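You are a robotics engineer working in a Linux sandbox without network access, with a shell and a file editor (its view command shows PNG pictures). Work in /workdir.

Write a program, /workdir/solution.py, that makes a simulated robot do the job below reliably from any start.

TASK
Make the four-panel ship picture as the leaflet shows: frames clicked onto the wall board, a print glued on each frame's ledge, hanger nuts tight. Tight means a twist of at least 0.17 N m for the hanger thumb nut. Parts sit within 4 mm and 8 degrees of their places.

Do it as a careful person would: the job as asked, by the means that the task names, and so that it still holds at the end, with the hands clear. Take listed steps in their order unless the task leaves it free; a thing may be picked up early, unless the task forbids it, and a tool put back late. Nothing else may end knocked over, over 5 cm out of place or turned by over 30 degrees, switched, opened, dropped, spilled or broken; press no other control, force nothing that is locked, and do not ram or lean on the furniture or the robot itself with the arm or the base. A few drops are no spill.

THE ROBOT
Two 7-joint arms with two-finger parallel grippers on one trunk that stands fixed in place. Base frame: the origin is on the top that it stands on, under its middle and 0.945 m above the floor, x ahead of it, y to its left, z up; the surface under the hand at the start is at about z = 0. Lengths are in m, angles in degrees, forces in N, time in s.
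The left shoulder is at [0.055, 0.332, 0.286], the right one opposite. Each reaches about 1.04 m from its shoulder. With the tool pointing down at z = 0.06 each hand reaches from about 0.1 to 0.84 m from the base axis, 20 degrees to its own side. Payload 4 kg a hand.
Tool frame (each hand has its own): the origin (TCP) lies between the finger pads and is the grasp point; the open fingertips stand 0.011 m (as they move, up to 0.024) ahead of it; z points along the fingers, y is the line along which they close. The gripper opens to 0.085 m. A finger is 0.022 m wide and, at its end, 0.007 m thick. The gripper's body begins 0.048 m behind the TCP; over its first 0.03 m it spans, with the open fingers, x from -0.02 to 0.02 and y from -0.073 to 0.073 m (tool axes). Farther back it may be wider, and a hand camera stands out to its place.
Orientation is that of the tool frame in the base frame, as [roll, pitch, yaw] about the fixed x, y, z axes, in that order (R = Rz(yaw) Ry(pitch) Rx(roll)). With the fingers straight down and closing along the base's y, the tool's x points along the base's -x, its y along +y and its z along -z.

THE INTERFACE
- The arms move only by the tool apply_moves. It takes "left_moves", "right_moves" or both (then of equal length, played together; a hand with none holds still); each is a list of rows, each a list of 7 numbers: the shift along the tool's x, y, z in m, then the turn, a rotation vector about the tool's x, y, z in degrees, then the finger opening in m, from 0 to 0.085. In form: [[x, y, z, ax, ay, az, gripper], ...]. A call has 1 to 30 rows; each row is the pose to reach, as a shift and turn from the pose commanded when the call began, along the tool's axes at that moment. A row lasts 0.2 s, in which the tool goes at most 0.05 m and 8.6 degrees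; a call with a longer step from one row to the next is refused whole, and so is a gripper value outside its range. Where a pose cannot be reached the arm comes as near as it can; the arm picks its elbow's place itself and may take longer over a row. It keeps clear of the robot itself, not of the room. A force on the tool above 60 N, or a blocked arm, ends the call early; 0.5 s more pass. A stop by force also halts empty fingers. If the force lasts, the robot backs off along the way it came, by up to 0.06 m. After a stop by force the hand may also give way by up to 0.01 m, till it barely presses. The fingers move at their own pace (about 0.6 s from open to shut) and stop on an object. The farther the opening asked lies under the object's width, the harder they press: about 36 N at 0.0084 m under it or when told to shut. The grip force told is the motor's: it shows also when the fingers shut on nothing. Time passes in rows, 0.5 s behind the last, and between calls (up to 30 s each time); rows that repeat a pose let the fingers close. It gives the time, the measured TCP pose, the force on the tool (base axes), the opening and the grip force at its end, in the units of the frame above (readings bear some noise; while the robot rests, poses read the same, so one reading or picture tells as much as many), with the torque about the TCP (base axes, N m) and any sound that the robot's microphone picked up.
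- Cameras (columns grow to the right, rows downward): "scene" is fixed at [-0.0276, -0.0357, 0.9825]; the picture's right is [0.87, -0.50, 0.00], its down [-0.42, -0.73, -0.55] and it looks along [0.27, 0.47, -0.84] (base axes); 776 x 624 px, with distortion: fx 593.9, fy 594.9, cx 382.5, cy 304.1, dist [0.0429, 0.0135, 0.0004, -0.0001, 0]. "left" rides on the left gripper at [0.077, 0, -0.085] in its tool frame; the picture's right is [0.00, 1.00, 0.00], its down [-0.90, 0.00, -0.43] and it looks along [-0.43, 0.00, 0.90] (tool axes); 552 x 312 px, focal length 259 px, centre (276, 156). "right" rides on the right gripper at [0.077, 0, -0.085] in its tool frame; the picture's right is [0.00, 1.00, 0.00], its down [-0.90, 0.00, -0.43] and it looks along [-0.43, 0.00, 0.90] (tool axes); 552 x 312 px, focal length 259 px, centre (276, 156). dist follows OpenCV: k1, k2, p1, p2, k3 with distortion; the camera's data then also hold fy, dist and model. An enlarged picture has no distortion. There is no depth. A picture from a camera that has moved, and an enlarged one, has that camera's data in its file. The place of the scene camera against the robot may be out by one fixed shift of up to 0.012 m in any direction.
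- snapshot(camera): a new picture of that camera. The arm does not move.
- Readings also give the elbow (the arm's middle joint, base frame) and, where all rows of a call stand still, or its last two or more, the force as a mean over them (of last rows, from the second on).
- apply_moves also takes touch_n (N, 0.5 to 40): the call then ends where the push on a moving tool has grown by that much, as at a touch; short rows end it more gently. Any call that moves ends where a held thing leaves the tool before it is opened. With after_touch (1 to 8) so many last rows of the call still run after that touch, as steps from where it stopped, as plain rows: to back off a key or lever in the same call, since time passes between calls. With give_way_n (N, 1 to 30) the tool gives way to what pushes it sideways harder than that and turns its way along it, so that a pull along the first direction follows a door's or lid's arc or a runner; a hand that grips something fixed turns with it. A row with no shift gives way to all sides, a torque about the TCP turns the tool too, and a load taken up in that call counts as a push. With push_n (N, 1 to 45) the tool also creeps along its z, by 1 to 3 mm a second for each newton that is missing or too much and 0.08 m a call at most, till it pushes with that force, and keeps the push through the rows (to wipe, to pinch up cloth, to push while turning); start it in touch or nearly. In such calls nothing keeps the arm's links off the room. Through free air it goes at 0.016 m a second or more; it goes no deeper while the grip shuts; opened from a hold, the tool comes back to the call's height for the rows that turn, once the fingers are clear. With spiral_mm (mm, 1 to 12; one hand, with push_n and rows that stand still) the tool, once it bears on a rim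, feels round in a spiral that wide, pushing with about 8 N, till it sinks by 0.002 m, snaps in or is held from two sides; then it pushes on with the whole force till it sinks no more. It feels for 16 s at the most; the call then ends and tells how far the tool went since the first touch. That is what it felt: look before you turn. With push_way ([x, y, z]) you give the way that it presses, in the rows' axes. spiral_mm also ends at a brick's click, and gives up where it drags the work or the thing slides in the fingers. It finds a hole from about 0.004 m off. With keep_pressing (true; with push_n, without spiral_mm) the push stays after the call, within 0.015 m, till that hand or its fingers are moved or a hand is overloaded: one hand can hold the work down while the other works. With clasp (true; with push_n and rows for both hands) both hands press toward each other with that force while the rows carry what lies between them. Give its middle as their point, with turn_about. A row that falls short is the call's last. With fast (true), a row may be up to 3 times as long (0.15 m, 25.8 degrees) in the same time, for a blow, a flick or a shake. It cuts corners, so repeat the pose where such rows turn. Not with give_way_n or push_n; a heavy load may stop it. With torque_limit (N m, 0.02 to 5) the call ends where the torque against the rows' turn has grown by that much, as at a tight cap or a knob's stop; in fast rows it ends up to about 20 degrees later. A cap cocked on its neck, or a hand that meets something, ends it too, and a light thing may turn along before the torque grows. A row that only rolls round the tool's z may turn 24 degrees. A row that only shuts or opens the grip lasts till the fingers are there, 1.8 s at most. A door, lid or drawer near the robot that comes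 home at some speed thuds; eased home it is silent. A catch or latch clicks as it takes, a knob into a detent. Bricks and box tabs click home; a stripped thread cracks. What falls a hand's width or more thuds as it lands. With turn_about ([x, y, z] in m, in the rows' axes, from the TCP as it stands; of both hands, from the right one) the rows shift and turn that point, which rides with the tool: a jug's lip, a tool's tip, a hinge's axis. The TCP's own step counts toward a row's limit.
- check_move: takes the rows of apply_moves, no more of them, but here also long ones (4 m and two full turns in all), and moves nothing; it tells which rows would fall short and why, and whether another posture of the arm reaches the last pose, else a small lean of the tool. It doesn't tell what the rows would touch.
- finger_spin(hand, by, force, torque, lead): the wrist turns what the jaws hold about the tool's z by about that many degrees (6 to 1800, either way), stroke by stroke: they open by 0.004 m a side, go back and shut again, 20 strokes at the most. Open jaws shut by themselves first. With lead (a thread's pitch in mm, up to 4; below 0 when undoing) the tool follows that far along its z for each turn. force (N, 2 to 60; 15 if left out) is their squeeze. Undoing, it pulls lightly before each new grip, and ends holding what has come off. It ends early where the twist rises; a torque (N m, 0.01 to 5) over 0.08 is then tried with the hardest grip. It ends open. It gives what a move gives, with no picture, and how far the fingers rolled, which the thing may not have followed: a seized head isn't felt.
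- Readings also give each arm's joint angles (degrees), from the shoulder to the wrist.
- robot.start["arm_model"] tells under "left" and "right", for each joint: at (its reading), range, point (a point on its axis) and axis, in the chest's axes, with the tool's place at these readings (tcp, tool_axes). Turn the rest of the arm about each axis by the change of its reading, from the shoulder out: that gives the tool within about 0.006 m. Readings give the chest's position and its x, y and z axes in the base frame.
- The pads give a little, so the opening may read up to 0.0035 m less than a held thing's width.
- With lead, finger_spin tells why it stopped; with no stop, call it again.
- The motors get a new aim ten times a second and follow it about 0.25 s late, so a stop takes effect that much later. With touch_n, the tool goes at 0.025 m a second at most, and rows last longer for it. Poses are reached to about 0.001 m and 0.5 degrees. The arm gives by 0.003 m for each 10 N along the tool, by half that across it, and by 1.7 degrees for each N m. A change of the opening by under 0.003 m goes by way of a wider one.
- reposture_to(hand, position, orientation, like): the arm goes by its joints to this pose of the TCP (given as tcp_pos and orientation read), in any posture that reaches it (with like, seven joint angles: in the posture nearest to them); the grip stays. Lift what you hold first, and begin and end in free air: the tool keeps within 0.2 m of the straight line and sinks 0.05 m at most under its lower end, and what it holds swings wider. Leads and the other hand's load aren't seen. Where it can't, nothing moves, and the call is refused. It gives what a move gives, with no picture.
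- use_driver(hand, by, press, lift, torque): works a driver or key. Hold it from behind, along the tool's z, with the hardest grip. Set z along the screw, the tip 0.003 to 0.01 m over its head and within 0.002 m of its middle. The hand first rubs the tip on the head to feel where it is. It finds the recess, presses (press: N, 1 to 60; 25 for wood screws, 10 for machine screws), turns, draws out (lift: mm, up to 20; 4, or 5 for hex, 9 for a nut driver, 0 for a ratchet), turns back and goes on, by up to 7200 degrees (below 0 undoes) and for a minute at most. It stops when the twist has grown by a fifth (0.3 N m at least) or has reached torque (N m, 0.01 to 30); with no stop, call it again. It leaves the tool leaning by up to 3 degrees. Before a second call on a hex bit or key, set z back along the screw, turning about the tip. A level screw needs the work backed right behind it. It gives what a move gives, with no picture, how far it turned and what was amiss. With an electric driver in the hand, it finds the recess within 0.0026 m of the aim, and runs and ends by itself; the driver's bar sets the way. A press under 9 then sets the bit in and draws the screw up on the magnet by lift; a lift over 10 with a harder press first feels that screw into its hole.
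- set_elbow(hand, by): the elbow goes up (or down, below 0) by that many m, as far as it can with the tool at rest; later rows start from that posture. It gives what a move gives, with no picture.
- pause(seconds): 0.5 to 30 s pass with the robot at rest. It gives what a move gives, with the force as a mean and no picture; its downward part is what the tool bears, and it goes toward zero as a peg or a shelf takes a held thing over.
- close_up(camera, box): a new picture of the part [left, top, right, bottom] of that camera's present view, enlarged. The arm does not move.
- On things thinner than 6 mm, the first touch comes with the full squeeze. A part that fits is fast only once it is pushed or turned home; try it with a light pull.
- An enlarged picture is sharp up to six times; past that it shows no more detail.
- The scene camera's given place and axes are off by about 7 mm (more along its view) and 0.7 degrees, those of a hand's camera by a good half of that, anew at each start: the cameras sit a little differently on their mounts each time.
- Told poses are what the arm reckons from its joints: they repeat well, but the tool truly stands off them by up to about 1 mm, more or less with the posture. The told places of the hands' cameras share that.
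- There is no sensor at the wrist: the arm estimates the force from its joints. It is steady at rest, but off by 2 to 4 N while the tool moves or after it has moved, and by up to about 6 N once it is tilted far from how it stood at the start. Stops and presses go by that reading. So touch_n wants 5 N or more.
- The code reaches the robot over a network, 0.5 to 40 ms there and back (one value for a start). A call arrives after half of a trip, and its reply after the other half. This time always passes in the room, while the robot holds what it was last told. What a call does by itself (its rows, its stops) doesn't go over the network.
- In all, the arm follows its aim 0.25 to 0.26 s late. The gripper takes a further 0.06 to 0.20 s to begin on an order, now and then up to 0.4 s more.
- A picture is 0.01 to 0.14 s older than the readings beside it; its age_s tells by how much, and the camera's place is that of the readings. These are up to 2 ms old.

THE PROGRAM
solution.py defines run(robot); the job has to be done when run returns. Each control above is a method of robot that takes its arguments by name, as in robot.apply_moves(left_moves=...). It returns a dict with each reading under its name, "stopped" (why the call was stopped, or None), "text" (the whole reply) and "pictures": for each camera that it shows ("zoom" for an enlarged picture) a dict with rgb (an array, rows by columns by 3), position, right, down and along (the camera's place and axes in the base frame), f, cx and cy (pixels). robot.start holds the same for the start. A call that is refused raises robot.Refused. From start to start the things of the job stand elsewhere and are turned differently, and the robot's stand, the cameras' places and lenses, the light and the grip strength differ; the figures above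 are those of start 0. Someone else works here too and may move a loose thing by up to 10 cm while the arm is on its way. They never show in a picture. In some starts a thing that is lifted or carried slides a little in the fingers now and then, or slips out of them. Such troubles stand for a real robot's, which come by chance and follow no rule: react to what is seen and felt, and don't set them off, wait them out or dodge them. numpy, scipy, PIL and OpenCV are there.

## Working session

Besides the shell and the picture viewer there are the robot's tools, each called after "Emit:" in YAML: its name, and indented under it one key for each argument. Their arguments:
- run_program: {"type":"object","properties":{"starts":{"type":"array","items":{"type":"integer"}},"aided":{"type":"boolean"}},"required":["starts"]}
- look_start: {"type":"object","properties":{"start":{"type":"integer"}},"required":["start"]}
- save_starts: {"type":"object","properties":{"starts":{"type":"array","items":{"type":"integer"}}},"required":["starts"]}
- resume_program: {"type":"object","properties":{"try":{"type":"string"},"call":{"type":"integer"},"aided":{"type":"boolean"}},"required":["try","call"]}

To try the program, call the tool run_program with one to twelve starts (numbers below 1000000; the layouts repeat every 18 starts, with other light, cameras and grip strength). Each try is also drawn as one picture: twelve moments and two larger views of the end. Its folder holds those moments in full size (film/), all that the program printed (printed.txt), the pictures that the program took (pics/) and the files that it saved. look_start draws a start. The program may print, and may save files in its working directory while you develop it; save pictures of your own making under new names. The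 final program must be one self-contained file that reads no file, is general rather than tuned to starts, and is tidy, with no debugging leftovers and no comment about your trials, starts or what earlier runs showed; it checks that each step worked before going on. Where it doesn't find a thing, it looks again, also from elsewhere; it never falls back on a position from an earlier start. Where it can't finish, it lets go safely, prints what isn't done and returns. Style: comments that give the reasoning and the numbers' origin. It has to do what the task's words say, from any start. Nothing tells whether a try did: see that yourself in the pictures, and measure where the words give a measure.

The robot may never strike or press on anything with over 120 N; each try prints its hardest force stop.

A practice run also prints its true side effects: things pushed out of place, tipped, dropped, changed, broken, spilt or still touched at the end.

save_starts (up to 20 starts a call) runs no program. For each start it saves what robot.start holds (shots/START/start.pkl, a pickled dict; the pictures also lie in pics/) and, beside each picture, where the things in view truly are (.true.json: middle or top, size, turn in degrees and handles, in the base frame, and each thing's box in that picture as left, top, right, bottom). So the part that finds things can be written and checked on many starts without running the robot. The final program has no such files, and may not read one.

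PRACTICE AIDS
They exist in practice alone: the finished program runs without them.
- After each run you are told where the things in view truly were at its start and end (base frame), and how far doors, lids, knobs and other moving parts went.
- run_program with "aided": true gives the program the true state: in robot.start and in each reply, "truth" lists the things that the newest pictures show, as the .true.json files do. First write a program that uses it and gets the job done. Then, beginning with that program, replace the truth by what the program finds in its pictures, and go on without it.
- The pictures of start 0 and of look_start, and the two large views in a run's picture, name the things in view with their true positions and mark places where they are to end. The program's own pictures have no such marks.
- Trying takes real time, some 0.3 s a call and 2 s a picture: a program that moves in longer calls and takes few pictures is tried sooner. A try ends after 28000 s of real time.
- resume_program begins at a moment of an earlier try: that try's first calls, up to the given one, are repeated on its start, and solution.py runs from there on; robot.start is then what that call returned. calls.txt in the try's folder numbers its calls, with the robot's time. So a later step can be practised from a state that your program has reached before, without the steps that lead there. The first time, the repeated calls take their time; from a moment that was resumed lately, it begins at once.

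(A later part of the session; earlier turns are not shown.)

Emit:
run_program:
  starts: [0,54,72,57,175,176,182,55,185,197,187,193]
  aided: true

```text
start 0: the program ran to its end; ended at 1581 s after 996 calls; force stops 0; side effects: none; picture: runs/041_start0/film.png
truly, at the start (base frame, m): wall board middle [0.318, 0.5, 0.015], turned -90.0 degrees; rock print middle [0.482, 0.13, 0.021], turned -92.0 degrees; bow print middle [0.318, 0.135, 0.021], turned -92.0 degrees; stern print middle [0.479, 0.04, 0.021], turned -92.0 degrees; wave print middle [0.315, 0.045, 0.021], turned -92.0 degrees; brass wall hanger middle [0.133, 0.565, 0.002], turned 54.0 degrees; brass wall hanger middle [0.171, 0.74, 0.002], turned -70.0 degrees; small box frame middle [0.228, 0.851, 0.011], turned -123.0 degrees; small box frame middle [0.379, 0.996, 0.011], turned -2.0 degrees; small box frame middle [0.495, 0.797, 0.011], turned -86.0 degrees; small box frame middle [0.505, 0.951, 0.011], turned 4.0 degrees; hanger thumb nut middle [0.134, 0.235, 0.007], turned -34.0 degrees; hanger thumb nut middle [0.186, 0.298, 0.007], turned 174.0 degrees; print rest middle [0.398, 0.087, 0.009], turned -92.0 degrees; small glue bottle middle [0.381, 0.228, 0.063], turned -95.0 degrees; fourth turn button middle [0.336, -0.137, 0.026], turned to 0.0 degrees (shut 0.0, open 110.0)
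truly, at the end (base frame, m): wall board middle [0.318, 0.501, 0.015], turned -90.0 degrees; rock print middle [0.305, 0.635, 0.036], turned -90.0 degrees; bow print middle [0.318, 0.135, 0.021], turned -92.0 degrees; stern print middle [0.479, 0.04, 0.021], turned -92.0 degrees; wave print middle [0.315, 0.045, 0.021], turned -92.0 degrees; brass wall hanger middle [0.133, 0.565, 0.002], turned 54.0 degrees; brass wall hanger middle [0.171, 0.74, 0.002], turned -70.0 degrees; small box frame middle [0.3, 0.634, 0.025], turned -90.0 degrees; small box frame middle [0.3, 0.367, 0.025], turned 90.0 degrees; small box frame middle [0.3, 0.545, 0.025], turned -90.0 degrees; small box frame middle [0.3, 0.456, 0.025], turned 90.0 degrees; hanger thumb nut middle [0.134, 0.235, 0.007], turned -34.0 degrees; hanger thumb nut middle [0.186, 0.298, 0.007], turned 174.0 degrees; hanger rest middle [0.32, 0.732, 0.005], turned 0.0 degrees
truly, parts that move: fourth turn button turns from 0 (shut) to 110 (open) degrees: 0 at the start, 0 to 0 on the way, 0 at the end; second turn button turns from 0 (shut) to 110 (open) degrees: 0 at the start, 0 to 0 on the way, 0 at the end; sixth turn button turns from 0 (shut) to 110 (open) degrees: 0 at the start, 0 to 0 on the way, 0 at the end; third turn button turns from 0 (shut) to 110 (open) degrees: 0 at the start, 0 to 0 on the way, 0 at the end; fifth turn button turns from 0 (shut) to 110 (open) degrees: 0 at the start, 0 to 0 on the way, 0 at the end

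start 54: the program ran to its end; ended at 1050 s after 574 calls; force stops 0; side effects: none; picture: runs/041_start54/film.png
truly, at the start (base frame, m): wall board middle [0.318, 0.5, 0.015], turned -90.0 degrees; rock print middle [0.482, 0.13, 0.021], turned -92.0 degrees; bow print middle [0.318, 0.135, 0.021], turned -92.0 degrees; stern print middle [0.479, 0.04, 0.021], turned -92.0 degrees; wave print middle [0.315, 0.045, 0.021], turned -92.0 degrees; brass wall hanger middle [0.132, 0.565, 0.002], turned 54.0 degrees; brass wall hanger middle [0.17, 0.741, 0.002], turned -70.0 degrees; small box frame middle [0.228, 0.851, 0.011], turned -123.0 degrees; small box frame middle [0.378, 0.996, 0.011], turned -2.0 degrees; small box frame middle [0.495, 0.797, 0.011], turned -86.0 degrees; small box frame middle [0.504, 0.951, 0.011], turned 4.0 degrees; hanger thumb nut middle [0.134, 0.235, 0.007], turned -34.0 degrees; hanger thumb nut middle [0.186, 0.298, 0.007], turned 174.0 degrees; print rest middle [0.398, 0.087, 0.009], turned -92.0 degrees; small glue bottle middle [0.381, 0.228, 0.063], turned -95.0 degrees; fourth turn button middle [0.336, -0.137, 0.026], turned to 0.0 degrees (shut 0.0, open 110.0)
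truly, at the end (base frame, m): wall board middle [0.318, 0.501, 0.015], turned -90.0 degrees; rock print middle [0.301, 0.634, 0.034], turned -90.0 degrees; bow print middle [0.301, 0.547, 0.034], turned -90.0 degrees; stern print middle [0.3, 0.457, 0.034], turned -90.0 degrees; wave print middle [0.299, 0.369, 0.034], turned -90.0 degrees; brass wall hanger middle [0.132, 0.565, 0.002], turned 54.0 degrees; brass wall hanger middle [0.17, 0.741, 0.002], turned -70.0 degrees; small box frame middle [0.3, 0.634, 0.025], turned -90.0 degrees; small box frame middle [0.3, 0.367, 0.025], turned 90.0 degrees; small box frame middle [0.3, 0.545, 0.025], turned -90.0 degrees; small box frame middle [0.3, 0.456, 0.025], turned 90.0 degrees; hanger thumb nut middle [0.134, 0.235, 0.007], turned -34.0 degrees; hanger thumb nut middle [0.186, 0.298, 0.007], turned 174.0 degrees; hanger rest middle [0.32, 0.732, 0.005], turned 0.0 degrees
truly, parts that move: fourth turn button turns from 0 (shut) to 110 (open) degrees: 0 at the start, 0 to 0 on the way, 0 at the end; fifth turn button turns from 0 (shut) to 110 (open) degrees: 0 at the start, 0 to 0 on the way, 0 at the end; third turn button turns from 0 (shut) to 110 (open) degrees: 0 at the start, 0 to 0 on the way, 0 at the end; sixth turn button turns from 0 (shut) to 110 (open) degrees: 0 at the start, 0 to 0 on the way, 0 at the end; second turn button turns from 0 (shut) to 110 (open) degrees: 0 at the start, 0 to 0 on the way, 0 at the end

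start 72: the program ran to its end; ended at 2103 s after 1301 calls; force stops 0; side effects: sp nut1 is still touched; picture: runs/041_start72/film.png
truly, at the start (base frame, m): wall board middle [0.318, 0.5, 0.015], turned -90.0 degrees; rock print middle [0.482, 0.13, 0.021], turned -92.0 degrees; bow print middle [0.318, 0.135, 0.021], turned -92.0 degrees; stern print middle [0.479, 0.04, 0.021], turned -92.0 degrees; wave print middle [0.315, 0.045, 0.021], turned -92.0 degrees; brass wall hanger middle [0.133, 0.565, 0.002], turned 54.0 degrees; brass wall hanger middle [0.171, 0.74, 0.002], turned -70.0 degrees; small box frame middle [0.228, 0.851, 0.011], turned -123.0 degrees; small box frame middle [0.379, 0.996, 0.011], turned -2.0 degrees; small box frame middle [0.495, 0.797, 0.011], turned -86.0 degrees; small box frame middle [0.505, 0.951, 0.011], turned 4.0 degrees; hanger thumb nut middle [0.186, 0.298, 0.007], turned 174.0 degrees; ship picture leaflet middle [0.533, 0.455, 0.133], turned -90.0 degrees; print rest middle [0.398, 0.087, 0.009], turned -92.0 degrees; small glue bottle middle [0.381, 0.228, 0.063], turned -95.0 degrees; fourth turn button middle [0.336, -0.137, 0.026], turned to 0.0 degrees (shut 0.0, open 110.0)
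truly, at the end (base frame, m): wall board middle [0.317, 0.501, 0.015], turned -90.0 degrees; rock print middle [0.482, 0.13, 0.021], turned -92.0 degrees; bow print middle [0.318, 0.135, 0.021], turned -92.0 degrees; stern print middle [0.479, 0.04, 0.021], turned -92.0 degrees; wave print middle [0.315, 0.045, 0.021], turned -92.0 degrees; brass wall hanger middle [0.412, 0.381, 0.016], turned -90.0 degrees; brass wall hanger middle [0.411, 0.62, 0.016], turned -95.0 degrees; small box frame middle [0.228, 0.851, 0.011], turned -123.0 degrees; small box frame middle [0.379, 0.996, 0.011], turned -2.0 degrees; small box frame middle [0.495, 0.797, 0.011], turned -86.0 degrees; small box frame middle [0.505, 0.951, 0.011], turned 4.0 degrees; hanger thumb nut middle [0.407, 0.621, 0.025], turned 42.0 degrees; hanger rest middle [0.32, 0.732, 0.005], turned 0.0 degrees; ship picture leaflet middle [0.533, 0.455, 0.133], turned -90.0 degrees; small glue bottle middle [0.381, 0.228, 0.063], turned -95.0 degrees
truly, parts that move: fourth turn button turns from 0 (shut) to 110 (open) degrees: 0 at the start, 0 to 0 on the way, 0 at the end; second turn button turns from 0 (shut) to 110 (open) degrees: 0 at the start, 0 to 0 on the way, 0 at the end; first turn button turns from 0 (shut) to 110 (open) degrees: 0 at the start, 0 to 0 on the way, 0 at the end; sixth turn button turns from 0 (shut) to 110 (open) degrees: 0 at the start, 0 to 0 on the way, 0 at the end; third turn button turns from 0 (shut) to 110 (open) degrees: 0 at the start, 0 to 0 on the way, 0 at the end; fifth turn button turns from 0 (shut) to 110 (open) degrees: 0 at the start, 0 to 0 on the way, 0 at the end

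start 57: the program ran to its end; ended at 2124 s after 1301 calls; force stops 0; side effects: none; picture: runs/041_start57/film.png
truly, at the start (base frame, m): wall board middle [0.318, 0.5, 0.015], turned -90.0 degrees; rock print middle [0.457, 0.175, 0.021], turned -90.0 degrees; bow print middle [0.293, 0.175, 0.021], turned -90.0 degrees; stern print middle [0.457, 0.085, 0.021], turned -90.0 degrees; wave print middle [0.293, 0.085, 0.021], turned -90.0 degrees; brass wall hanger middle [0.165, 0.423, 0.002], turned 51.0 degrees; brass wall hanger middle [0.104, 0.593, 0.002], turned 149.0 degrees; small box frame middle [0.264, 0.807, 0.011], turned -87.0 degrees; small box frame middle [0.306, 0.961, 0.011], turned 26.0 degrees; small box frame middle [0.507, 0.838, 0.011], turned -86.0 degrees; small box frame middle [0.488, 1.007, 0.011], turned 15.0 degrees; hanger thumb nut middle [0.34, -0.017, 0.007], turned 88.0 degrees; hanger thumb nut middle [0.427, 0.263, 0.007], turned 22.0 degrees; print rest middle [0.375, 0.13, 0.009], turned -90.0 degrees; fourth turn button middle [0.336, -0.137, 0.026], turned to 0.0 degrees (shut 0.0, open 110.0); fifth turn button middle [0.415, -0.137, 0.026], turned to 0.0 degrees (shut 0.0, open 110.0)
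truly, at the end (base frame, m): wall board middle [0.318, 0.501, 0.015], turned -90.0 degrees; rock print middle [0.457, 0.175, 0.021], turned -90.0 degrees; bow print middle [0.293, 0.175, 0.021], turned -90.0 degrees; stern print middle [0.457, 0.085, 0.021], turned -90.0 degrees; wave print middle [0.293, 0.085, 0.021], turned -90.0 degrees; brass wall hanger middle [0.413, 0.381, 0.016], turned -89.0 degrees; brass wall hanger middle [0.411, 0.62, 0.016], turned -95.0 degrees; small box frame middle [0.264, 0.807, 0.011], turned -87.0 degrees; small box frame middle [0.306, 0.961, 0.011], turned 26.0 degrees; small box frame middle [0.507, 0.838, 0.011], turned -86.0 degrees; small box frame middle [0.488, 1.007, 0.011], turned 15.0 degrees; hanger thumb nut middle [0.34, -0.017, 0.007], turned 88.0 degrees; hanger thumb nut middle [0.408, 0.622, 0.025], turned -53.0 degrees; hanger rest middle [0.32, 0.732, 0.005], turned 0.0 degrees; ship picture leaflet middle [0.539, 0.515, 0.133], turned -89.0 degrees; small glue bottle middle [0.323, 0.263, 0.063], turned -128.0 degrees
truly, parts that move: fourth turn button turns from 0 (shut) to 110 (open) degrees: 0 at the start, 0 to 0 on the way, 0 at the end; fifth turn button turns from 0 (shut) to 110 (open) degrees: 0 at the start, 0 to 0 on the way, 0 at the end; second turn button turns from 0 (shut) to 110 (open) degrees: 0 at the start, 0 to 0 on the way, 0 at the end; first turn button turns from 0 (shut) to 110 (open) degrees: 0 at the start, 0 to 0 on the way, 0 at the end; sixth turn button turns from 0 (shut) to 110 (open) degrees: 0 at the start, 0 to 0 on the way, 0 at the end

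start 175: the program ran to its end; ended at 1711 s after 743 calls; force stops 0; side effects: none; picture: runs/041_start175/film.png
truly, at the start (base frame, m): wall board middle [0.321, 0.496, 0.015], turned -90.0 degrees; rock print middle [0.477, 0.115, 0.021], turned -101.0 degrees; bow print middle [0.316, 0.147, 0.021], turned -101.0 degrees; stern print middle [0.459, 0.027, 0.021], turned -101.0 degrees; wave print middle [0.299, 0.059, 0.021], turned -101.0 degrees; brass wall hanger middle [0.14, 0.516, 0.002], turned -140.0 degrees; brass wall hanger middle [0.069, 0.68, 0.002], turned -79.0 degrees; small box frame middle [0.212, 0.834, 0.011], turned -107.0 degrees; small box frame middle [0.232, 0.991, 0.011], turned 135.0 degrees; small box frame middle [0.509, 0.818, 0.011], turned -54.0 degrees; small box frame middle [0.421, 1.004, 0.011], turned -97.0 degrees; hanger thumb nut middle [0.145, 0.456, 0.007], turned -80.0 degrees; hanger thumb nut middle [0.422, 0.243, 0.007], turned 77.0 degrees; ship picture leaflet middle [0.539, 0.5, 0.133], turned -90.0 degrees; print rest middle [0.388, 0.087, 0.009], turned -101.0 degrees; small glue bottle middle [0.36, 0.259, 0.063], turned -55.0 degrees
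truly, at the end (base frame, m): wall board middle [0.322, 0.496, 0.015], turned -90.0 degrees; rock print middle [0.303, 0.629, 0.034], turned -90.0 degrees; bow print middle [0.304, 0.54, 0.034], turned -90.0 degrees; stern print middle [0.305, 0.451, 0.034], turned -90.0 degrees; wave print middle [0.36, 0.303, 0.02], turned 91.0 degrees; brass wall hanger middle [0.14, 0.516, 0.002], turned -140.0 degrees; brass wall hanger middle [0.069, 0.68, 0.002], turned -79.0 degrees; small box frame middle [0.303, 0.63, 0.025], turned -89.0 degrees; small box frame middle [0.304, 0.452, 0.025], turned -90.0 degrees; small box frame middle [0.303, 0.541, 0.025], turned -90.0 degrees; small box frame middle [0.305, 0.363, 0.025], turned -90.0 degrees; hanger thumb nut middle [0.145, 0.456, 0.007], turned -80.0 degrees; hanger thumb nut middle [0.422, 0.243, 0.007], turned 77.0 degrees; hanger rest middle [0.32, 0.732, 0.005], turned 0.0 degrees
truly, parts that move: second turn button turns from 0 (shut) to 110 (open) degrees: 0 at the start, 0 to 0 on the way, 0 at the end; fourth turn button turns from 0 (shut) to 110 (open) degrees: 0 at the start, 0 to 0 on the way, 0 at the end; first turn button turns from 0 (shut) to 110 (open) degrees: 0 at the start, 0 to 0 on the way, 0 at the end; sixth turn button turns from 0 (shut) to 110 (open) degrees: 0 at the start, 0 to 0 on the way, 0 at the end; fifth turn button turns from 0 (shut) to 110 (open) degrees: 0 at the start, 0 to 0 on the way, 0 at the end; third turn button turns from 0 (shut) to 110 (open) degrees: 0 at the start, 0 to 0 on the way, 0 at the end

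start 176: the program ran to its end; ended at 1620 s after 852 calls; force stops 0; side effects: none; picture: runs/041_start176/film.png
truly, at the start (base frame, m): wall board middle [0.324, 0.198, 0.015], turned -91.0 degrees; rock print middle [0.416, -0.173, 0.021], turned -86.0 degrees; bow print middle [0.252, -0.184, 0.021], turned -86.0 degrees; stern print middle [0.422, -0.262, 0.021], turned -86.0 degrees; wave print middle [0.258, -0.274, 0.021], turned -86.0 degrees; brass wall hanger middle [0.151, 0.414, 0.002], turned -6.0 degrees; brass wall hanger middle [0.318, 0.441, 0.012], turned -91.0 degrees; small box frame middle [0.28, 0.517, 0.011], turned -88.0 degrees; small box frame middle [0.224, 0.682, 0.011], turned -52.0 degrees; small box frame middle [0.472, 0.537, 0.011], turned -90.0 degrees; small box frame middle [0.414, 0.703, 0.011], turned -21.0 degrees; hanger thumb nut middle [0.203, -0.034, 0.007], turned 120.0 degrees; hanger thumb nut middle [0.093, 0.1, 0.007], turned -35.0 degrees; small glue bottle middle [0.418, -0.06, 0.063], turned -85.0 degrees; ship picture leaflet middle [0.541, 0.207, 0.133], turned -90.0 degrees; print rest middle [0.337, -0.223, 0.009], turned -86.0 degrees
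truly, at the end (base frame, m): wall board middle [0.324, 0.197, 0.015], turned -91.0 degrees; rock print middle [0.309, 0.331, 0.035], turned -91.0 degrees; bow print middle [0.306, 0.241, 0.034], turned -90.0 degrees; stern print middle [0.305, 0.153, 0.034], turned -91.0 degrees; wave print middle [0.304, 0.064, 0.034], turned -91.0 degrees; brass wall hanger middle [0.416, 0.075, 0.016], turned -91.0 degrees; brass wall hanger middle [0.421, 0.315, 0.016], turned -91.0 degrees; small box frame middle [0.309, 0.331, 0.025], turned -91.0 degrees; small box frame middle [0.305, 0.153, 0.025], turned -91.0 degrees; small box frame middle [0.307, 0.242, 0.025], turned -91.0 degrees; small box frame middle [0.304, 0.064, 0.025], turned -91.0 degrees; hanger thumb nut middle [0.412, 0.075, 0.025], turned -152.0 degrees; hanger thumb nut middle [0.417, 0.315, 0.025], turned 32.0 degrees; hanger rest middle [0.275, 0.442, 0.005], turned -1.0 degrees; short walnut moulding middle [0.365, -0.563, 0.011], turned 0.0 degrees; long walnut moulding middle [0.365, -0.625, 0.011], turned 0.0 degrees
truly, parts that move: fourth turn button turns from 0 (shut) to 110 (open) degrees: 0 at the start, 0 to 0 on the way, 0 at the end; fifth turn button turns from 0 (shut) to 110 (open) degrees: 0 at the start, 0 to 0 on the way, 0 at the end; third turn button turns from 0 (shut) to 110 (open) degrees: 0 at the start, 0 to 0 on the way, 0 at the end; first turn button turns from 0 (shut) to 110 (open) degrees: 0 at the start, 0 to 0 on the way, 0 at the end; sixth turn button turns from 0 (shut) to 110 (open) degrees: 0 at the start, 0 to 0 on the way, 0 at the end

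start 182: the program ran to its end; ended at 1009 s after 510 calls; force stops 0; side effects: none; picture: runs/041_start182/film.png
truly, at the start (base frame, m): wall board middle [0.32, 0.504, 0.015], turned -90.0 degrees; rock print middle [0.418, 0.19, 0.021], turned -90.0 degrees; bow print middle [0.254, 0.189, 0.021], turned -90.0 degrees; stern print middle [0.419, 0.1, 0.021], turned -90.0 degrees; wave print middle [0.255, 0.099, 0.021], turned -90.0 degrees; brass wall hanger middle [0.149, 0.482, 0.002], turned -67.0 degrees; brass wall hanger middle [0.096, 0.55, 0.002], turned 156.0 degrees; small box frame middle [0.279, 0.84, 0.011], turned -86.0 degrees; small box frame middle [0.354, 1.006, 0.011], turned 179.0 degrees; small box frame middle [0.509, 0.813, 0.011], turned -116.0 degrees; small box frame middle [0.499, 0.992, 0.011], turned 136.0 degrees; hanger thumb nut middle [0.153, 0.398, 0.007], turned 135.0 degrees; print rest middle [0.336, 0.144, 0.009], turned -90.0 degrees; fourth turn button middle [0.336, -0.137, 0.026], turned to 0.0 degrees (shut 0.0, open 110.0); fifth turn button middle [0.415, -0.137, 0.026], turned to 0.0 degrees (shut 0.0, open 110.0); small glue bottle middle [0.375, 0.277, 0.063], turned -73.0 degrees
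truly, at the end (base frame, m): wall board middle [0.319, 0.504, 0.015], turned -90.0 degrees; rock print middle [0.3, 0.637, 0.034], turned -90.0 degrees; bow print middle [0.302, 0.548, 0.034], turned -90.0 degrees; stern print middle [0.536, 0.247, 0.013], turned -33.0 degrees; wave print middle [0.255, 0.099, 0.021], turned -90.0 degrees; brass wall hanger middle [0.149, 0.482, 0.002], turned -67.0 degrees; brass wall hanger middle [0.096, 0.55, 0.002], turned 156.0 degrees; small box frame middle [0.3, 0.637, 0.025], turned -90.0 degrees; small box frame middle [0.302, 0.459, 0.025], turned 90.0 degrees; small box frame middle [0.301, 0.548, 0.025], turned -90.0 degrees; small box frame middle [0.303, 0.37, 0.025], turned -90.0 degrees; hanger thumb nut middle [0.153, 0.398, 0.007], turned 135.0 degrees; hanger thumb nut middle [0.141, 0.035, 0.007], turned -109.0 degrees; hanger rest middle [0.32, 0.732, 0.005], turned 0.0 degrees
truly, parts that move: fourth turn button turns from 0 (shut) to 110 (open) degrees: 0 at the start, 0 to 0 on the way, 0 at the end; fifth turn button turns from 0 (shut) to 110 (open) degrees: 0 at the start, 0 to 0 on the way, 0 at the end; second turn button turns from 0 (shut) to 110 (open) degrees: 0 at the start, 0 to 0 on the way, 0 at the end; sixth turn button turns from 0 (shut) to 110 (open) degrees: 0 at the start, 0 to 0 on the way, 0 at the end; third turn button turns from 0 (shut) to 110 (open) degrees: 0 at the start, 0 to 0 on the way, 0 at the end

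start 55: the program ran to its end; ended at 1833 s after 996 calls; force stops 0; side effects: none; picture: runs/041_start55/film.png
truly, at the start (base frame, m): wall board middle [0.309, 0.459, 0.015], turned -89.0 degrees; rock print middle [0.395, 0.125, 0.021], turned -93.0 degrees; bow print middle [0.231, 0.133, 0.021], turned -93.0 degrees; stern print middle [0.39, 0.035, 0.021], turned -93.0 degrees; wave print middle [0.226, 0.044, 0.021], turned -93.0 degrees; brass wall hanger middle [0.069, 0.732, 0.002], turned 105.0 degrees; brass wall hanger middle [0.347, 0.691, 0.012], turned 125.0 degrees; small box frame middle [0.28, 0.767, 0.011], turned -88.0 degrees; small box frame middle [0.182, 0.932, 0.011], turned -27.0 degrees; small box frame middle [0.494, 0.778, 0.011], turned -88.0 degrees; small box frame middle [0.497, 0.914, 0.011], turned -100.0 degrees; hanger thumb nut middle [0.239, 0.216, 0.007], turned -174.0 degrees; hanger thumb nut middle [0.136, 0.243, 0.007], turned -21.0 degrees; print rest middle [0.31, 0.084, 0.009], turned -93.0 degrees; small glue bottle middle [0.375, 0.217, 0.063], turned -88.0 degrees; hanger rest middle [0.32, 0.682, 0.005], turned 0.0 degrees
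truly, at the end (base frame, m): wall board middle [0.309, 0.459, 0.015], turned -89.0 degrees; rock print middle [0.289, 0.593, 0.036], turned -89.0 degrees; bow print middle [0.289, 0.502, 0.034], turned -89.0 degrees; stern print middle [0.29, 0.414, 0.034], turned -89.0 degrees; wave print middle [0.292, 0.326, 0.034], turned -89.0 degrees; brass wall hanger middle [0.404, 0.341, 0.016], turned -89.0 degrees; brass wall hanger middle [0.401, 0.58, 0.016], turned -90.0 degrees; small box frame middle [0.289, 0.593, 0.025], turned -89.0 degrees; small box frame middle [0.291, 0.415, 0.025], turned 91.0 degrees; small box frame middle [0.29, 0.504, 0.025], turned -89.0 degrees; small box frame middle [0.292, 0.326, 0.025], turned 91.0 degrees; hanger thumb nut middle [0.397, 0.581, 0.025], turned 6.0 degrees; hanger thumb nut middle [0.4, 0.341, 0.025], turned -174.0 degrees; hanger rest middle [0.32, 0.682, 0.005], turned 0.0 degrees
truly, parts that move: sixth turn button turns from 0 (shut) to 110 (open) degrees: 0 at the start, 0 to 0 on the way, 0 at the end; third turn button turns from 0 (shut) to 110 (open) degrees: 0 at the start, 0 to 0 on the way, 0 at the end; fourth turn button turns from 0 (shut) to 110 (open) degrees: 0 at the start, 0 to 0 on the way, 0 at the end; fifth turn button turns from 0 (shut) to 110 (open) degrees: 0 at the start, 0 to 0 on the way, 0 at the end

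start 185: the program ran to its end; ended at 1589 s after 994 calls; force stops 0; side effects: none; picture: runs/041_start185/film.png
truly, at the start (base frame, m): wall board middle [0.318, 0.5, 0.015], turned -90.0 degrees; rock print middle [0.414, 0.189, 0.021], turned -90.0 degrees; bow print middle [0.25, 0.189, 0.021], turned -90.0 degrees; stern print middle [0.414, 0.099, 0.021], turned -90.0 degrees; wave print middle [0.25, 0.099, 0.021], turned -90.0 degrees; brass wall hanger middle [0.317, 0.858, 0.002], turned 71.0 degrees; brass wall hanger middle [0.104, 0.662, 0.002], turned 129.0 degrees; small box frame middle [0.198, 0.834, 0.011], turned -90.0 degrees; small box frame middle [0.239, 1.005, 0.011], turned 81.0 degrees; small box frame middle [0.49, 0.823, 0.011], turned -113.0 degrees; small box frame middle [0.442, 0.982, 0.011], turned 136.0 degrees; hanger thumb nut middle [0.453, 0.004, 0.007], turned 114.0 degrees; hanger thumb nut middle [0.17, 0.345, 0.007], turned -127.0 degrees; print rest middle [0.332, 0.144, 0.009], turned -90.0 degrees; hanger rest middle [0.32, 0.732, 0.005], turned 0.0 degrees; fourth turn button middle [0.336, -0.137, 0.026], turned to 0.0 degrees (shut 0.0, open 110.0)
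truly, at the end (base frame, m): wall board middle [0.318, 0.501, 0.015], turned -90.0 degrees; rock print middle [0.304, 0.633, 0.036], turned -90.0 degrees; bow print middle [0.25, 0.189, 0.021], turned -90.0 degrees; stern print middle [0.414, 0.099, 0.021], turned -90.0 degrees; wave print middle [0.25, 0.099, 0.021], turned -90.0 degrees; brass wall hanger middle [0.317, 0.858, 0.002], turned 71.0 degrees; brass wall hanger middle [0.104, 0.662, 0.002], turned 129.0 degrees; small box frame middle [0.3, 0.634, 0.025], turned -90.0 degrees; small box frame middle [0.3, 0.367, 0.025], turned -90.0 degrees; small box frame middle [0.3, 0.545, 0.025], turned -90.0 degrees; small box frame middle [0.3, 0.456, 0.025], turned -90.0 degrees; hanger thumb nut middle [0.453, 0.004, 0.007], turned 114.0 degrees; hanger thumb nut middle [0.17, 0.345, 0.007], turned -127.0 degrees; hanger rest middle [0.32, 0.732, 0.005], turned 0.0 degrees
truly, parts that move: fourth turn button turns from 0 (shut) to 110 (open) degrees: 0 at the start, 0 to 0 on the way, 0 at the end; second turn button turns from 0 (shut) to 110 (open) degrees: 0 at the start, 0 to 0 on the way, 0 at the end; first turn button turns from 0 (shut) to 110 (open) degrees: 0 at the start, 0 to 0 on the way, 0 at the end; sixth turn button turns from 0 (shut) to 110 (open) degrees: 0 at the start, 0 to 0 on the way, 0 at the end

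start 197: the program ran to its end; ended at 1514 s after 777 calls; force stops 0; side effects: none; picture: runs/041_start197/film.png
truly, at the start (base frame, m): wall board middle [0.318, 0.5, 0.015], turned -90.0 degrees; rock print middle [0.482, 0.117, 0.021], turned -107.0 degrees; bow print middle [0.325, 0.164, 0.021], turned -107.0 degrees; stern print middle [0.456, 0.031, 0.021], turned -107.0 degrees; wave print middle [0.299, 0.078, 0.021], turned -107.0 degrees; brass wall hanger middle [0.188, 0.738, 0.002], turned -72.0 degrees; brass wall hanger middle [0.145, 0.636, 0.002], turned -163.0 degrees; small box frame middle [0.261, 0.818, 0.011], turned -89.0 degrees; small box frame middle [0.282, 0.978, 0.011], turned 139.0 degrees; small box frame middle [0.431, 0.819, 0.011], turned -92.0 degrees; small box frame middle [0.499, 0.995, 0.011], turned 134.0 degrees; hanger thumb nut middle [0.132, 0.51, 0.007], turned 102.0 degrees; hanger thumb nut middle [0.18, 0.537, 0.007], turned 136.0 degrees; print rest middle [0.391, 0.098, 0.009], turned -107.0 degrees; small glue bottle middle [0.365, 0.27, 0.063], turned -97.0 degrees; fifth turn button middle [0.415, -0.137, 0.026], turned to 0.0 degrees (shut 0.0, open 110.0)
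truly, at the end (base frame, m): wall board middle [0.318, 0.501, 0.015], turned -90.0 degrees; rock print middle [0.301, 0.635, 0.034], turned -89.0 degrees; bow print middle [0.301, 0.546, 0.034], turned -90.0 degrees; stern print middle [0.3, 0.458, 0.034], turned -90.0 degrees; wave print middle [0.301, 0.367, 0.034], turned -90.0 degrees; brass wall hanger middle [0.412, 0.621, 0.016], turned -90.0 degrees; brass wall hanger middle [0.413, 0.382, 0.016], turned -89.0 degrees; small box frame middle [0.3, 0.634, 0.025], turned -90.0 degrees; small box frame middle [0.301, 0.456, 0.025], turned -90.0 degrees; small box frame middle [0.3, 0.545, 0.025], turned -90.0 degrees; small box frame middle [0.301, 0.367, 0.025], turned -90.0 degrees; hanger thumb nut middle [0.409, 0.381, 0.025], turned 121.0 degrees; hanger thumb nut middle [0.408, 0.621, 0.025], turned 31.0 degrees; hanger rest middle [0.32, 0.732, 0.005], turned 0.0 degrees
truly, parts that move: fifth turn button turns from 0 (shut) to 110 (open) degrees: 0 at the start, 0 to 0 on the way, 0 at the end; second turn button turns from 0 (shut) to 110 (open) degrees: 0 at the start, 0 to 0 on the way, 0 at the end; first turn button turns from 0 (shut) to 110 (open) degrees: 0 at the start, 0 to 0 on the way, 0 at the end; third turn button turns from 0 (shut) to 110 (open) degrees: 0 at the start, 0 to 0 on the way, 0 at the end; fourth turn button turns from 0 (shut) to 110 (open) degrees: 0 at the start, 0 to 0 on the way, 0 at the end

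start 187: the program ran to its end; ended at 1608 s after 810 calls; force stops 0; side effects: none; picture: runs/041_start187/film.png
truly, at the start (base frame, m): wall board middle [0.298, 0.486, 0.015], turned 89.0 degrees; rock print middle [0.481, 0.169, 0.021], turned -90.0 degrees; bow print middle [0.317, 0.17, 0.021], turned -90.0 degrees; stern print middle [0.481, 0.079, 0.021], turned -90.0 degrees; wave print middle [0.317, 0.08, 0.021], turned -90.0 degrees; brass wall hanger middle [0.161, 0.737, 0.002], turned -17.0 degrees; brass wall hanger middle [0.133, 0.614, 0.002], turned -26.0 degrees; small box frame middle [0.28, 0.817, 0.011], turned -88.0 degrees; small box frame middle [0.102, 0.915, 0.011], turned -111.0 degrees; small box frame middle [0.47, 0.848, 0.011], turned -82.0 degrees; small box frame middle [0.442, 1.011, 0.011], turned -125.0 degrees; hanger thumb nut middle [0.281, 0.249, 0.007], turned -11.0 degrees; hanger thumb nut middle [0.169, 0.121, 0.007], turned 16.0 degrees; print rest middle [0.399, 0.124, 0.009], turned -90.0 degrees; hanger rest middle [0.32, 0.732, 0.005], turned 0.0 degrees; fourth turn button middle [0.336, -0.137, 0.026], turned to 0.0 degrees (shut 0.0, open 110.0)
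truly, at the end (base frame, m): wall board middle [0.297, 0.484, 0.015], turned 89.0 degrees; rock print middle [0.314, 0.35, 0.034], turned 90.0 degrees; bow print middle [0.314, 0.439, 0.034], turned 90.0 degrees; brass wall hanger middle [0.205, 0.605, 0.016], turned 89.0 degrees; small box frame middle [0.314, 0.35, 0.025], turned -90.0 degrees; small box frame middle [0.315, 0.528, 0.025], turned -91.0 degrees; small box frame middle [0.315, 0.439, 0.025], turned 89.0 degrees; small box frame middle [0.316, 0.617, 0.025], turned -91.0 degrees; hanger thumb nut middle [0.206, 0.365, 0.025], turned 95.0 degrees; hanger thumb nut middle [0.208, 0.605, 0.025], turned 86.0 degrees; hanger rest middle [0.32, 0.732, 0.005], turned 0.0 degrees
truly, parts that move: fourth turn button turns from 0 (shut) to 110 (open) degrees: 0 at the start, 0 to 0 on the way, 0 at the end; second turn button turns from 0 (shut) to 110 (open) degrees: 0 at the start, 0 to 0 on the way, 0 at the end; sixth turn button turns from 0 (shut) to 110 (open) degrees: 0 at the start, 0 to 0 on the way, 0 at the end; fifth turn button turns from 0 (shut) to 110 (open) degrees: 0 at the start, 0 to 0 on the way, 0 at the end; third turn button turns from 0 (shut) to 110 (open) degrees: 0 at the start, 0 to 0 on the way, 0 at the end

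start 193: the program ran to its end; ended at 1518 s after 783 calls; force stops 0; side effects: none; picture: runs/041_start193/film.png
truly, at the start (base frame, m): wall board middle [0.321, 0.496, 0.015], turned -90.0 degrees; rock print middle [0.477, 0.115, 0.021], turned -101.0 degrees; bow print middle [0.316, 0.147, 0.021], turned -101.0 degrees; stern print middle [0.459, 0.027, 0.021], turned -101.0 degrees; wave print middle [0.299, 0.059, 0.021], turned -101.0 degrees; brass wall hanger middle [0.14, 0.516, 0.002], turned -140.0 degrees; brass wall hanger middle [0.069, 0.68, 0.002], turned -79.0 degrees; small box frame middle [0.212, 0.834, 0.011], turned -107.0 degrees; small box frame middle [0.232, 0.991, 0.011], turned 135.0 degrees; small box frame middle [0.509, 0.818, 0.011], turned -54.0 degrees; small box frame middle [0.421, 1.004, 0.011], turned -97.0 degrees; hanger thumb nut middle [0.145, 0.456, 0.007], turned -80.0 degrees; hanger thumb nut middle [0.422, 0.243, 0.007], turned 77.0 degrees; print rest middle [0.388, 0.087, 0.009], turned -101.0 degrees; fifth turn button middle [0.415, -0.137, 0.026], turned to 0.0 degrees (shut 0.0, open 110.0); fourth turn button middle [0.336, -0.137, 0.026], turned to 0.0 degrees (shut 0.0, open 110.0)
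truly, at the end (base frame, m): wall board middle [0.321, 0.496, 0.015], turned -90.0 degrees; rock print middle [0.303, 0.629, 0.034], turned -90.0 degrees; bow print middle [0.303, 0.541, 0.034], turned -90.0 degrees; stern print middle [0.304, 0.451, 0.034], turned -90.0 degrees; wave print middle [0.303, 0.362, 0.034], turned -90.0 degrees; brass wall hanger middle [0.415, 0.615, 0.016], turned -91.0 degrees; brass wall hanger middle [0.417, 0.376, 0.016], turned -90.0 degrees; small box frame middle [0.302, 0.629, 0.025], turned -90.0 degrees; small box frame middle [0.304, 0.451, 0.025], turned -90.0 degrees; small box frame middle [0.303, 0.54, 0.025], turned -90.0 degrees; small box frame middle [0.304, 0.362, 0.025], turned -90.0 degrees; hanger thumb nut middle [0.411, 0.616, 0.025], turned -30.0 degrees; hanger thumb nut middle [0.412, 0.376, 0.025], turned -148.0 degrees; hanger rest middle [0.32, 0.732, 0.005], turned 0.0 degrees
truly, parts that move: fifth turn button turns from 0 (shut) to 110 (open) degrees: 0 at the start, 0 to 0 on the way, 0 at the end; fourth turn button turns from 0 (shut) to 110 (open) degrees: 0 at the start, 0 to 0 on the way, 0 at the end; second turn button turns from 0 (shut) to 110 (open) degrees: 0 at the start, 0 to 0 on the way, 0 at the end; first turn button turns from 0 (shut) to 110 (open) degrees: 0 at the start, 0 to 0 on the way, 0 at the end; sixth turn button turns from 0 (shut) to 110 (open) degrees: 0 at the start, 0 to 0 on the way, 0 at the end
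```

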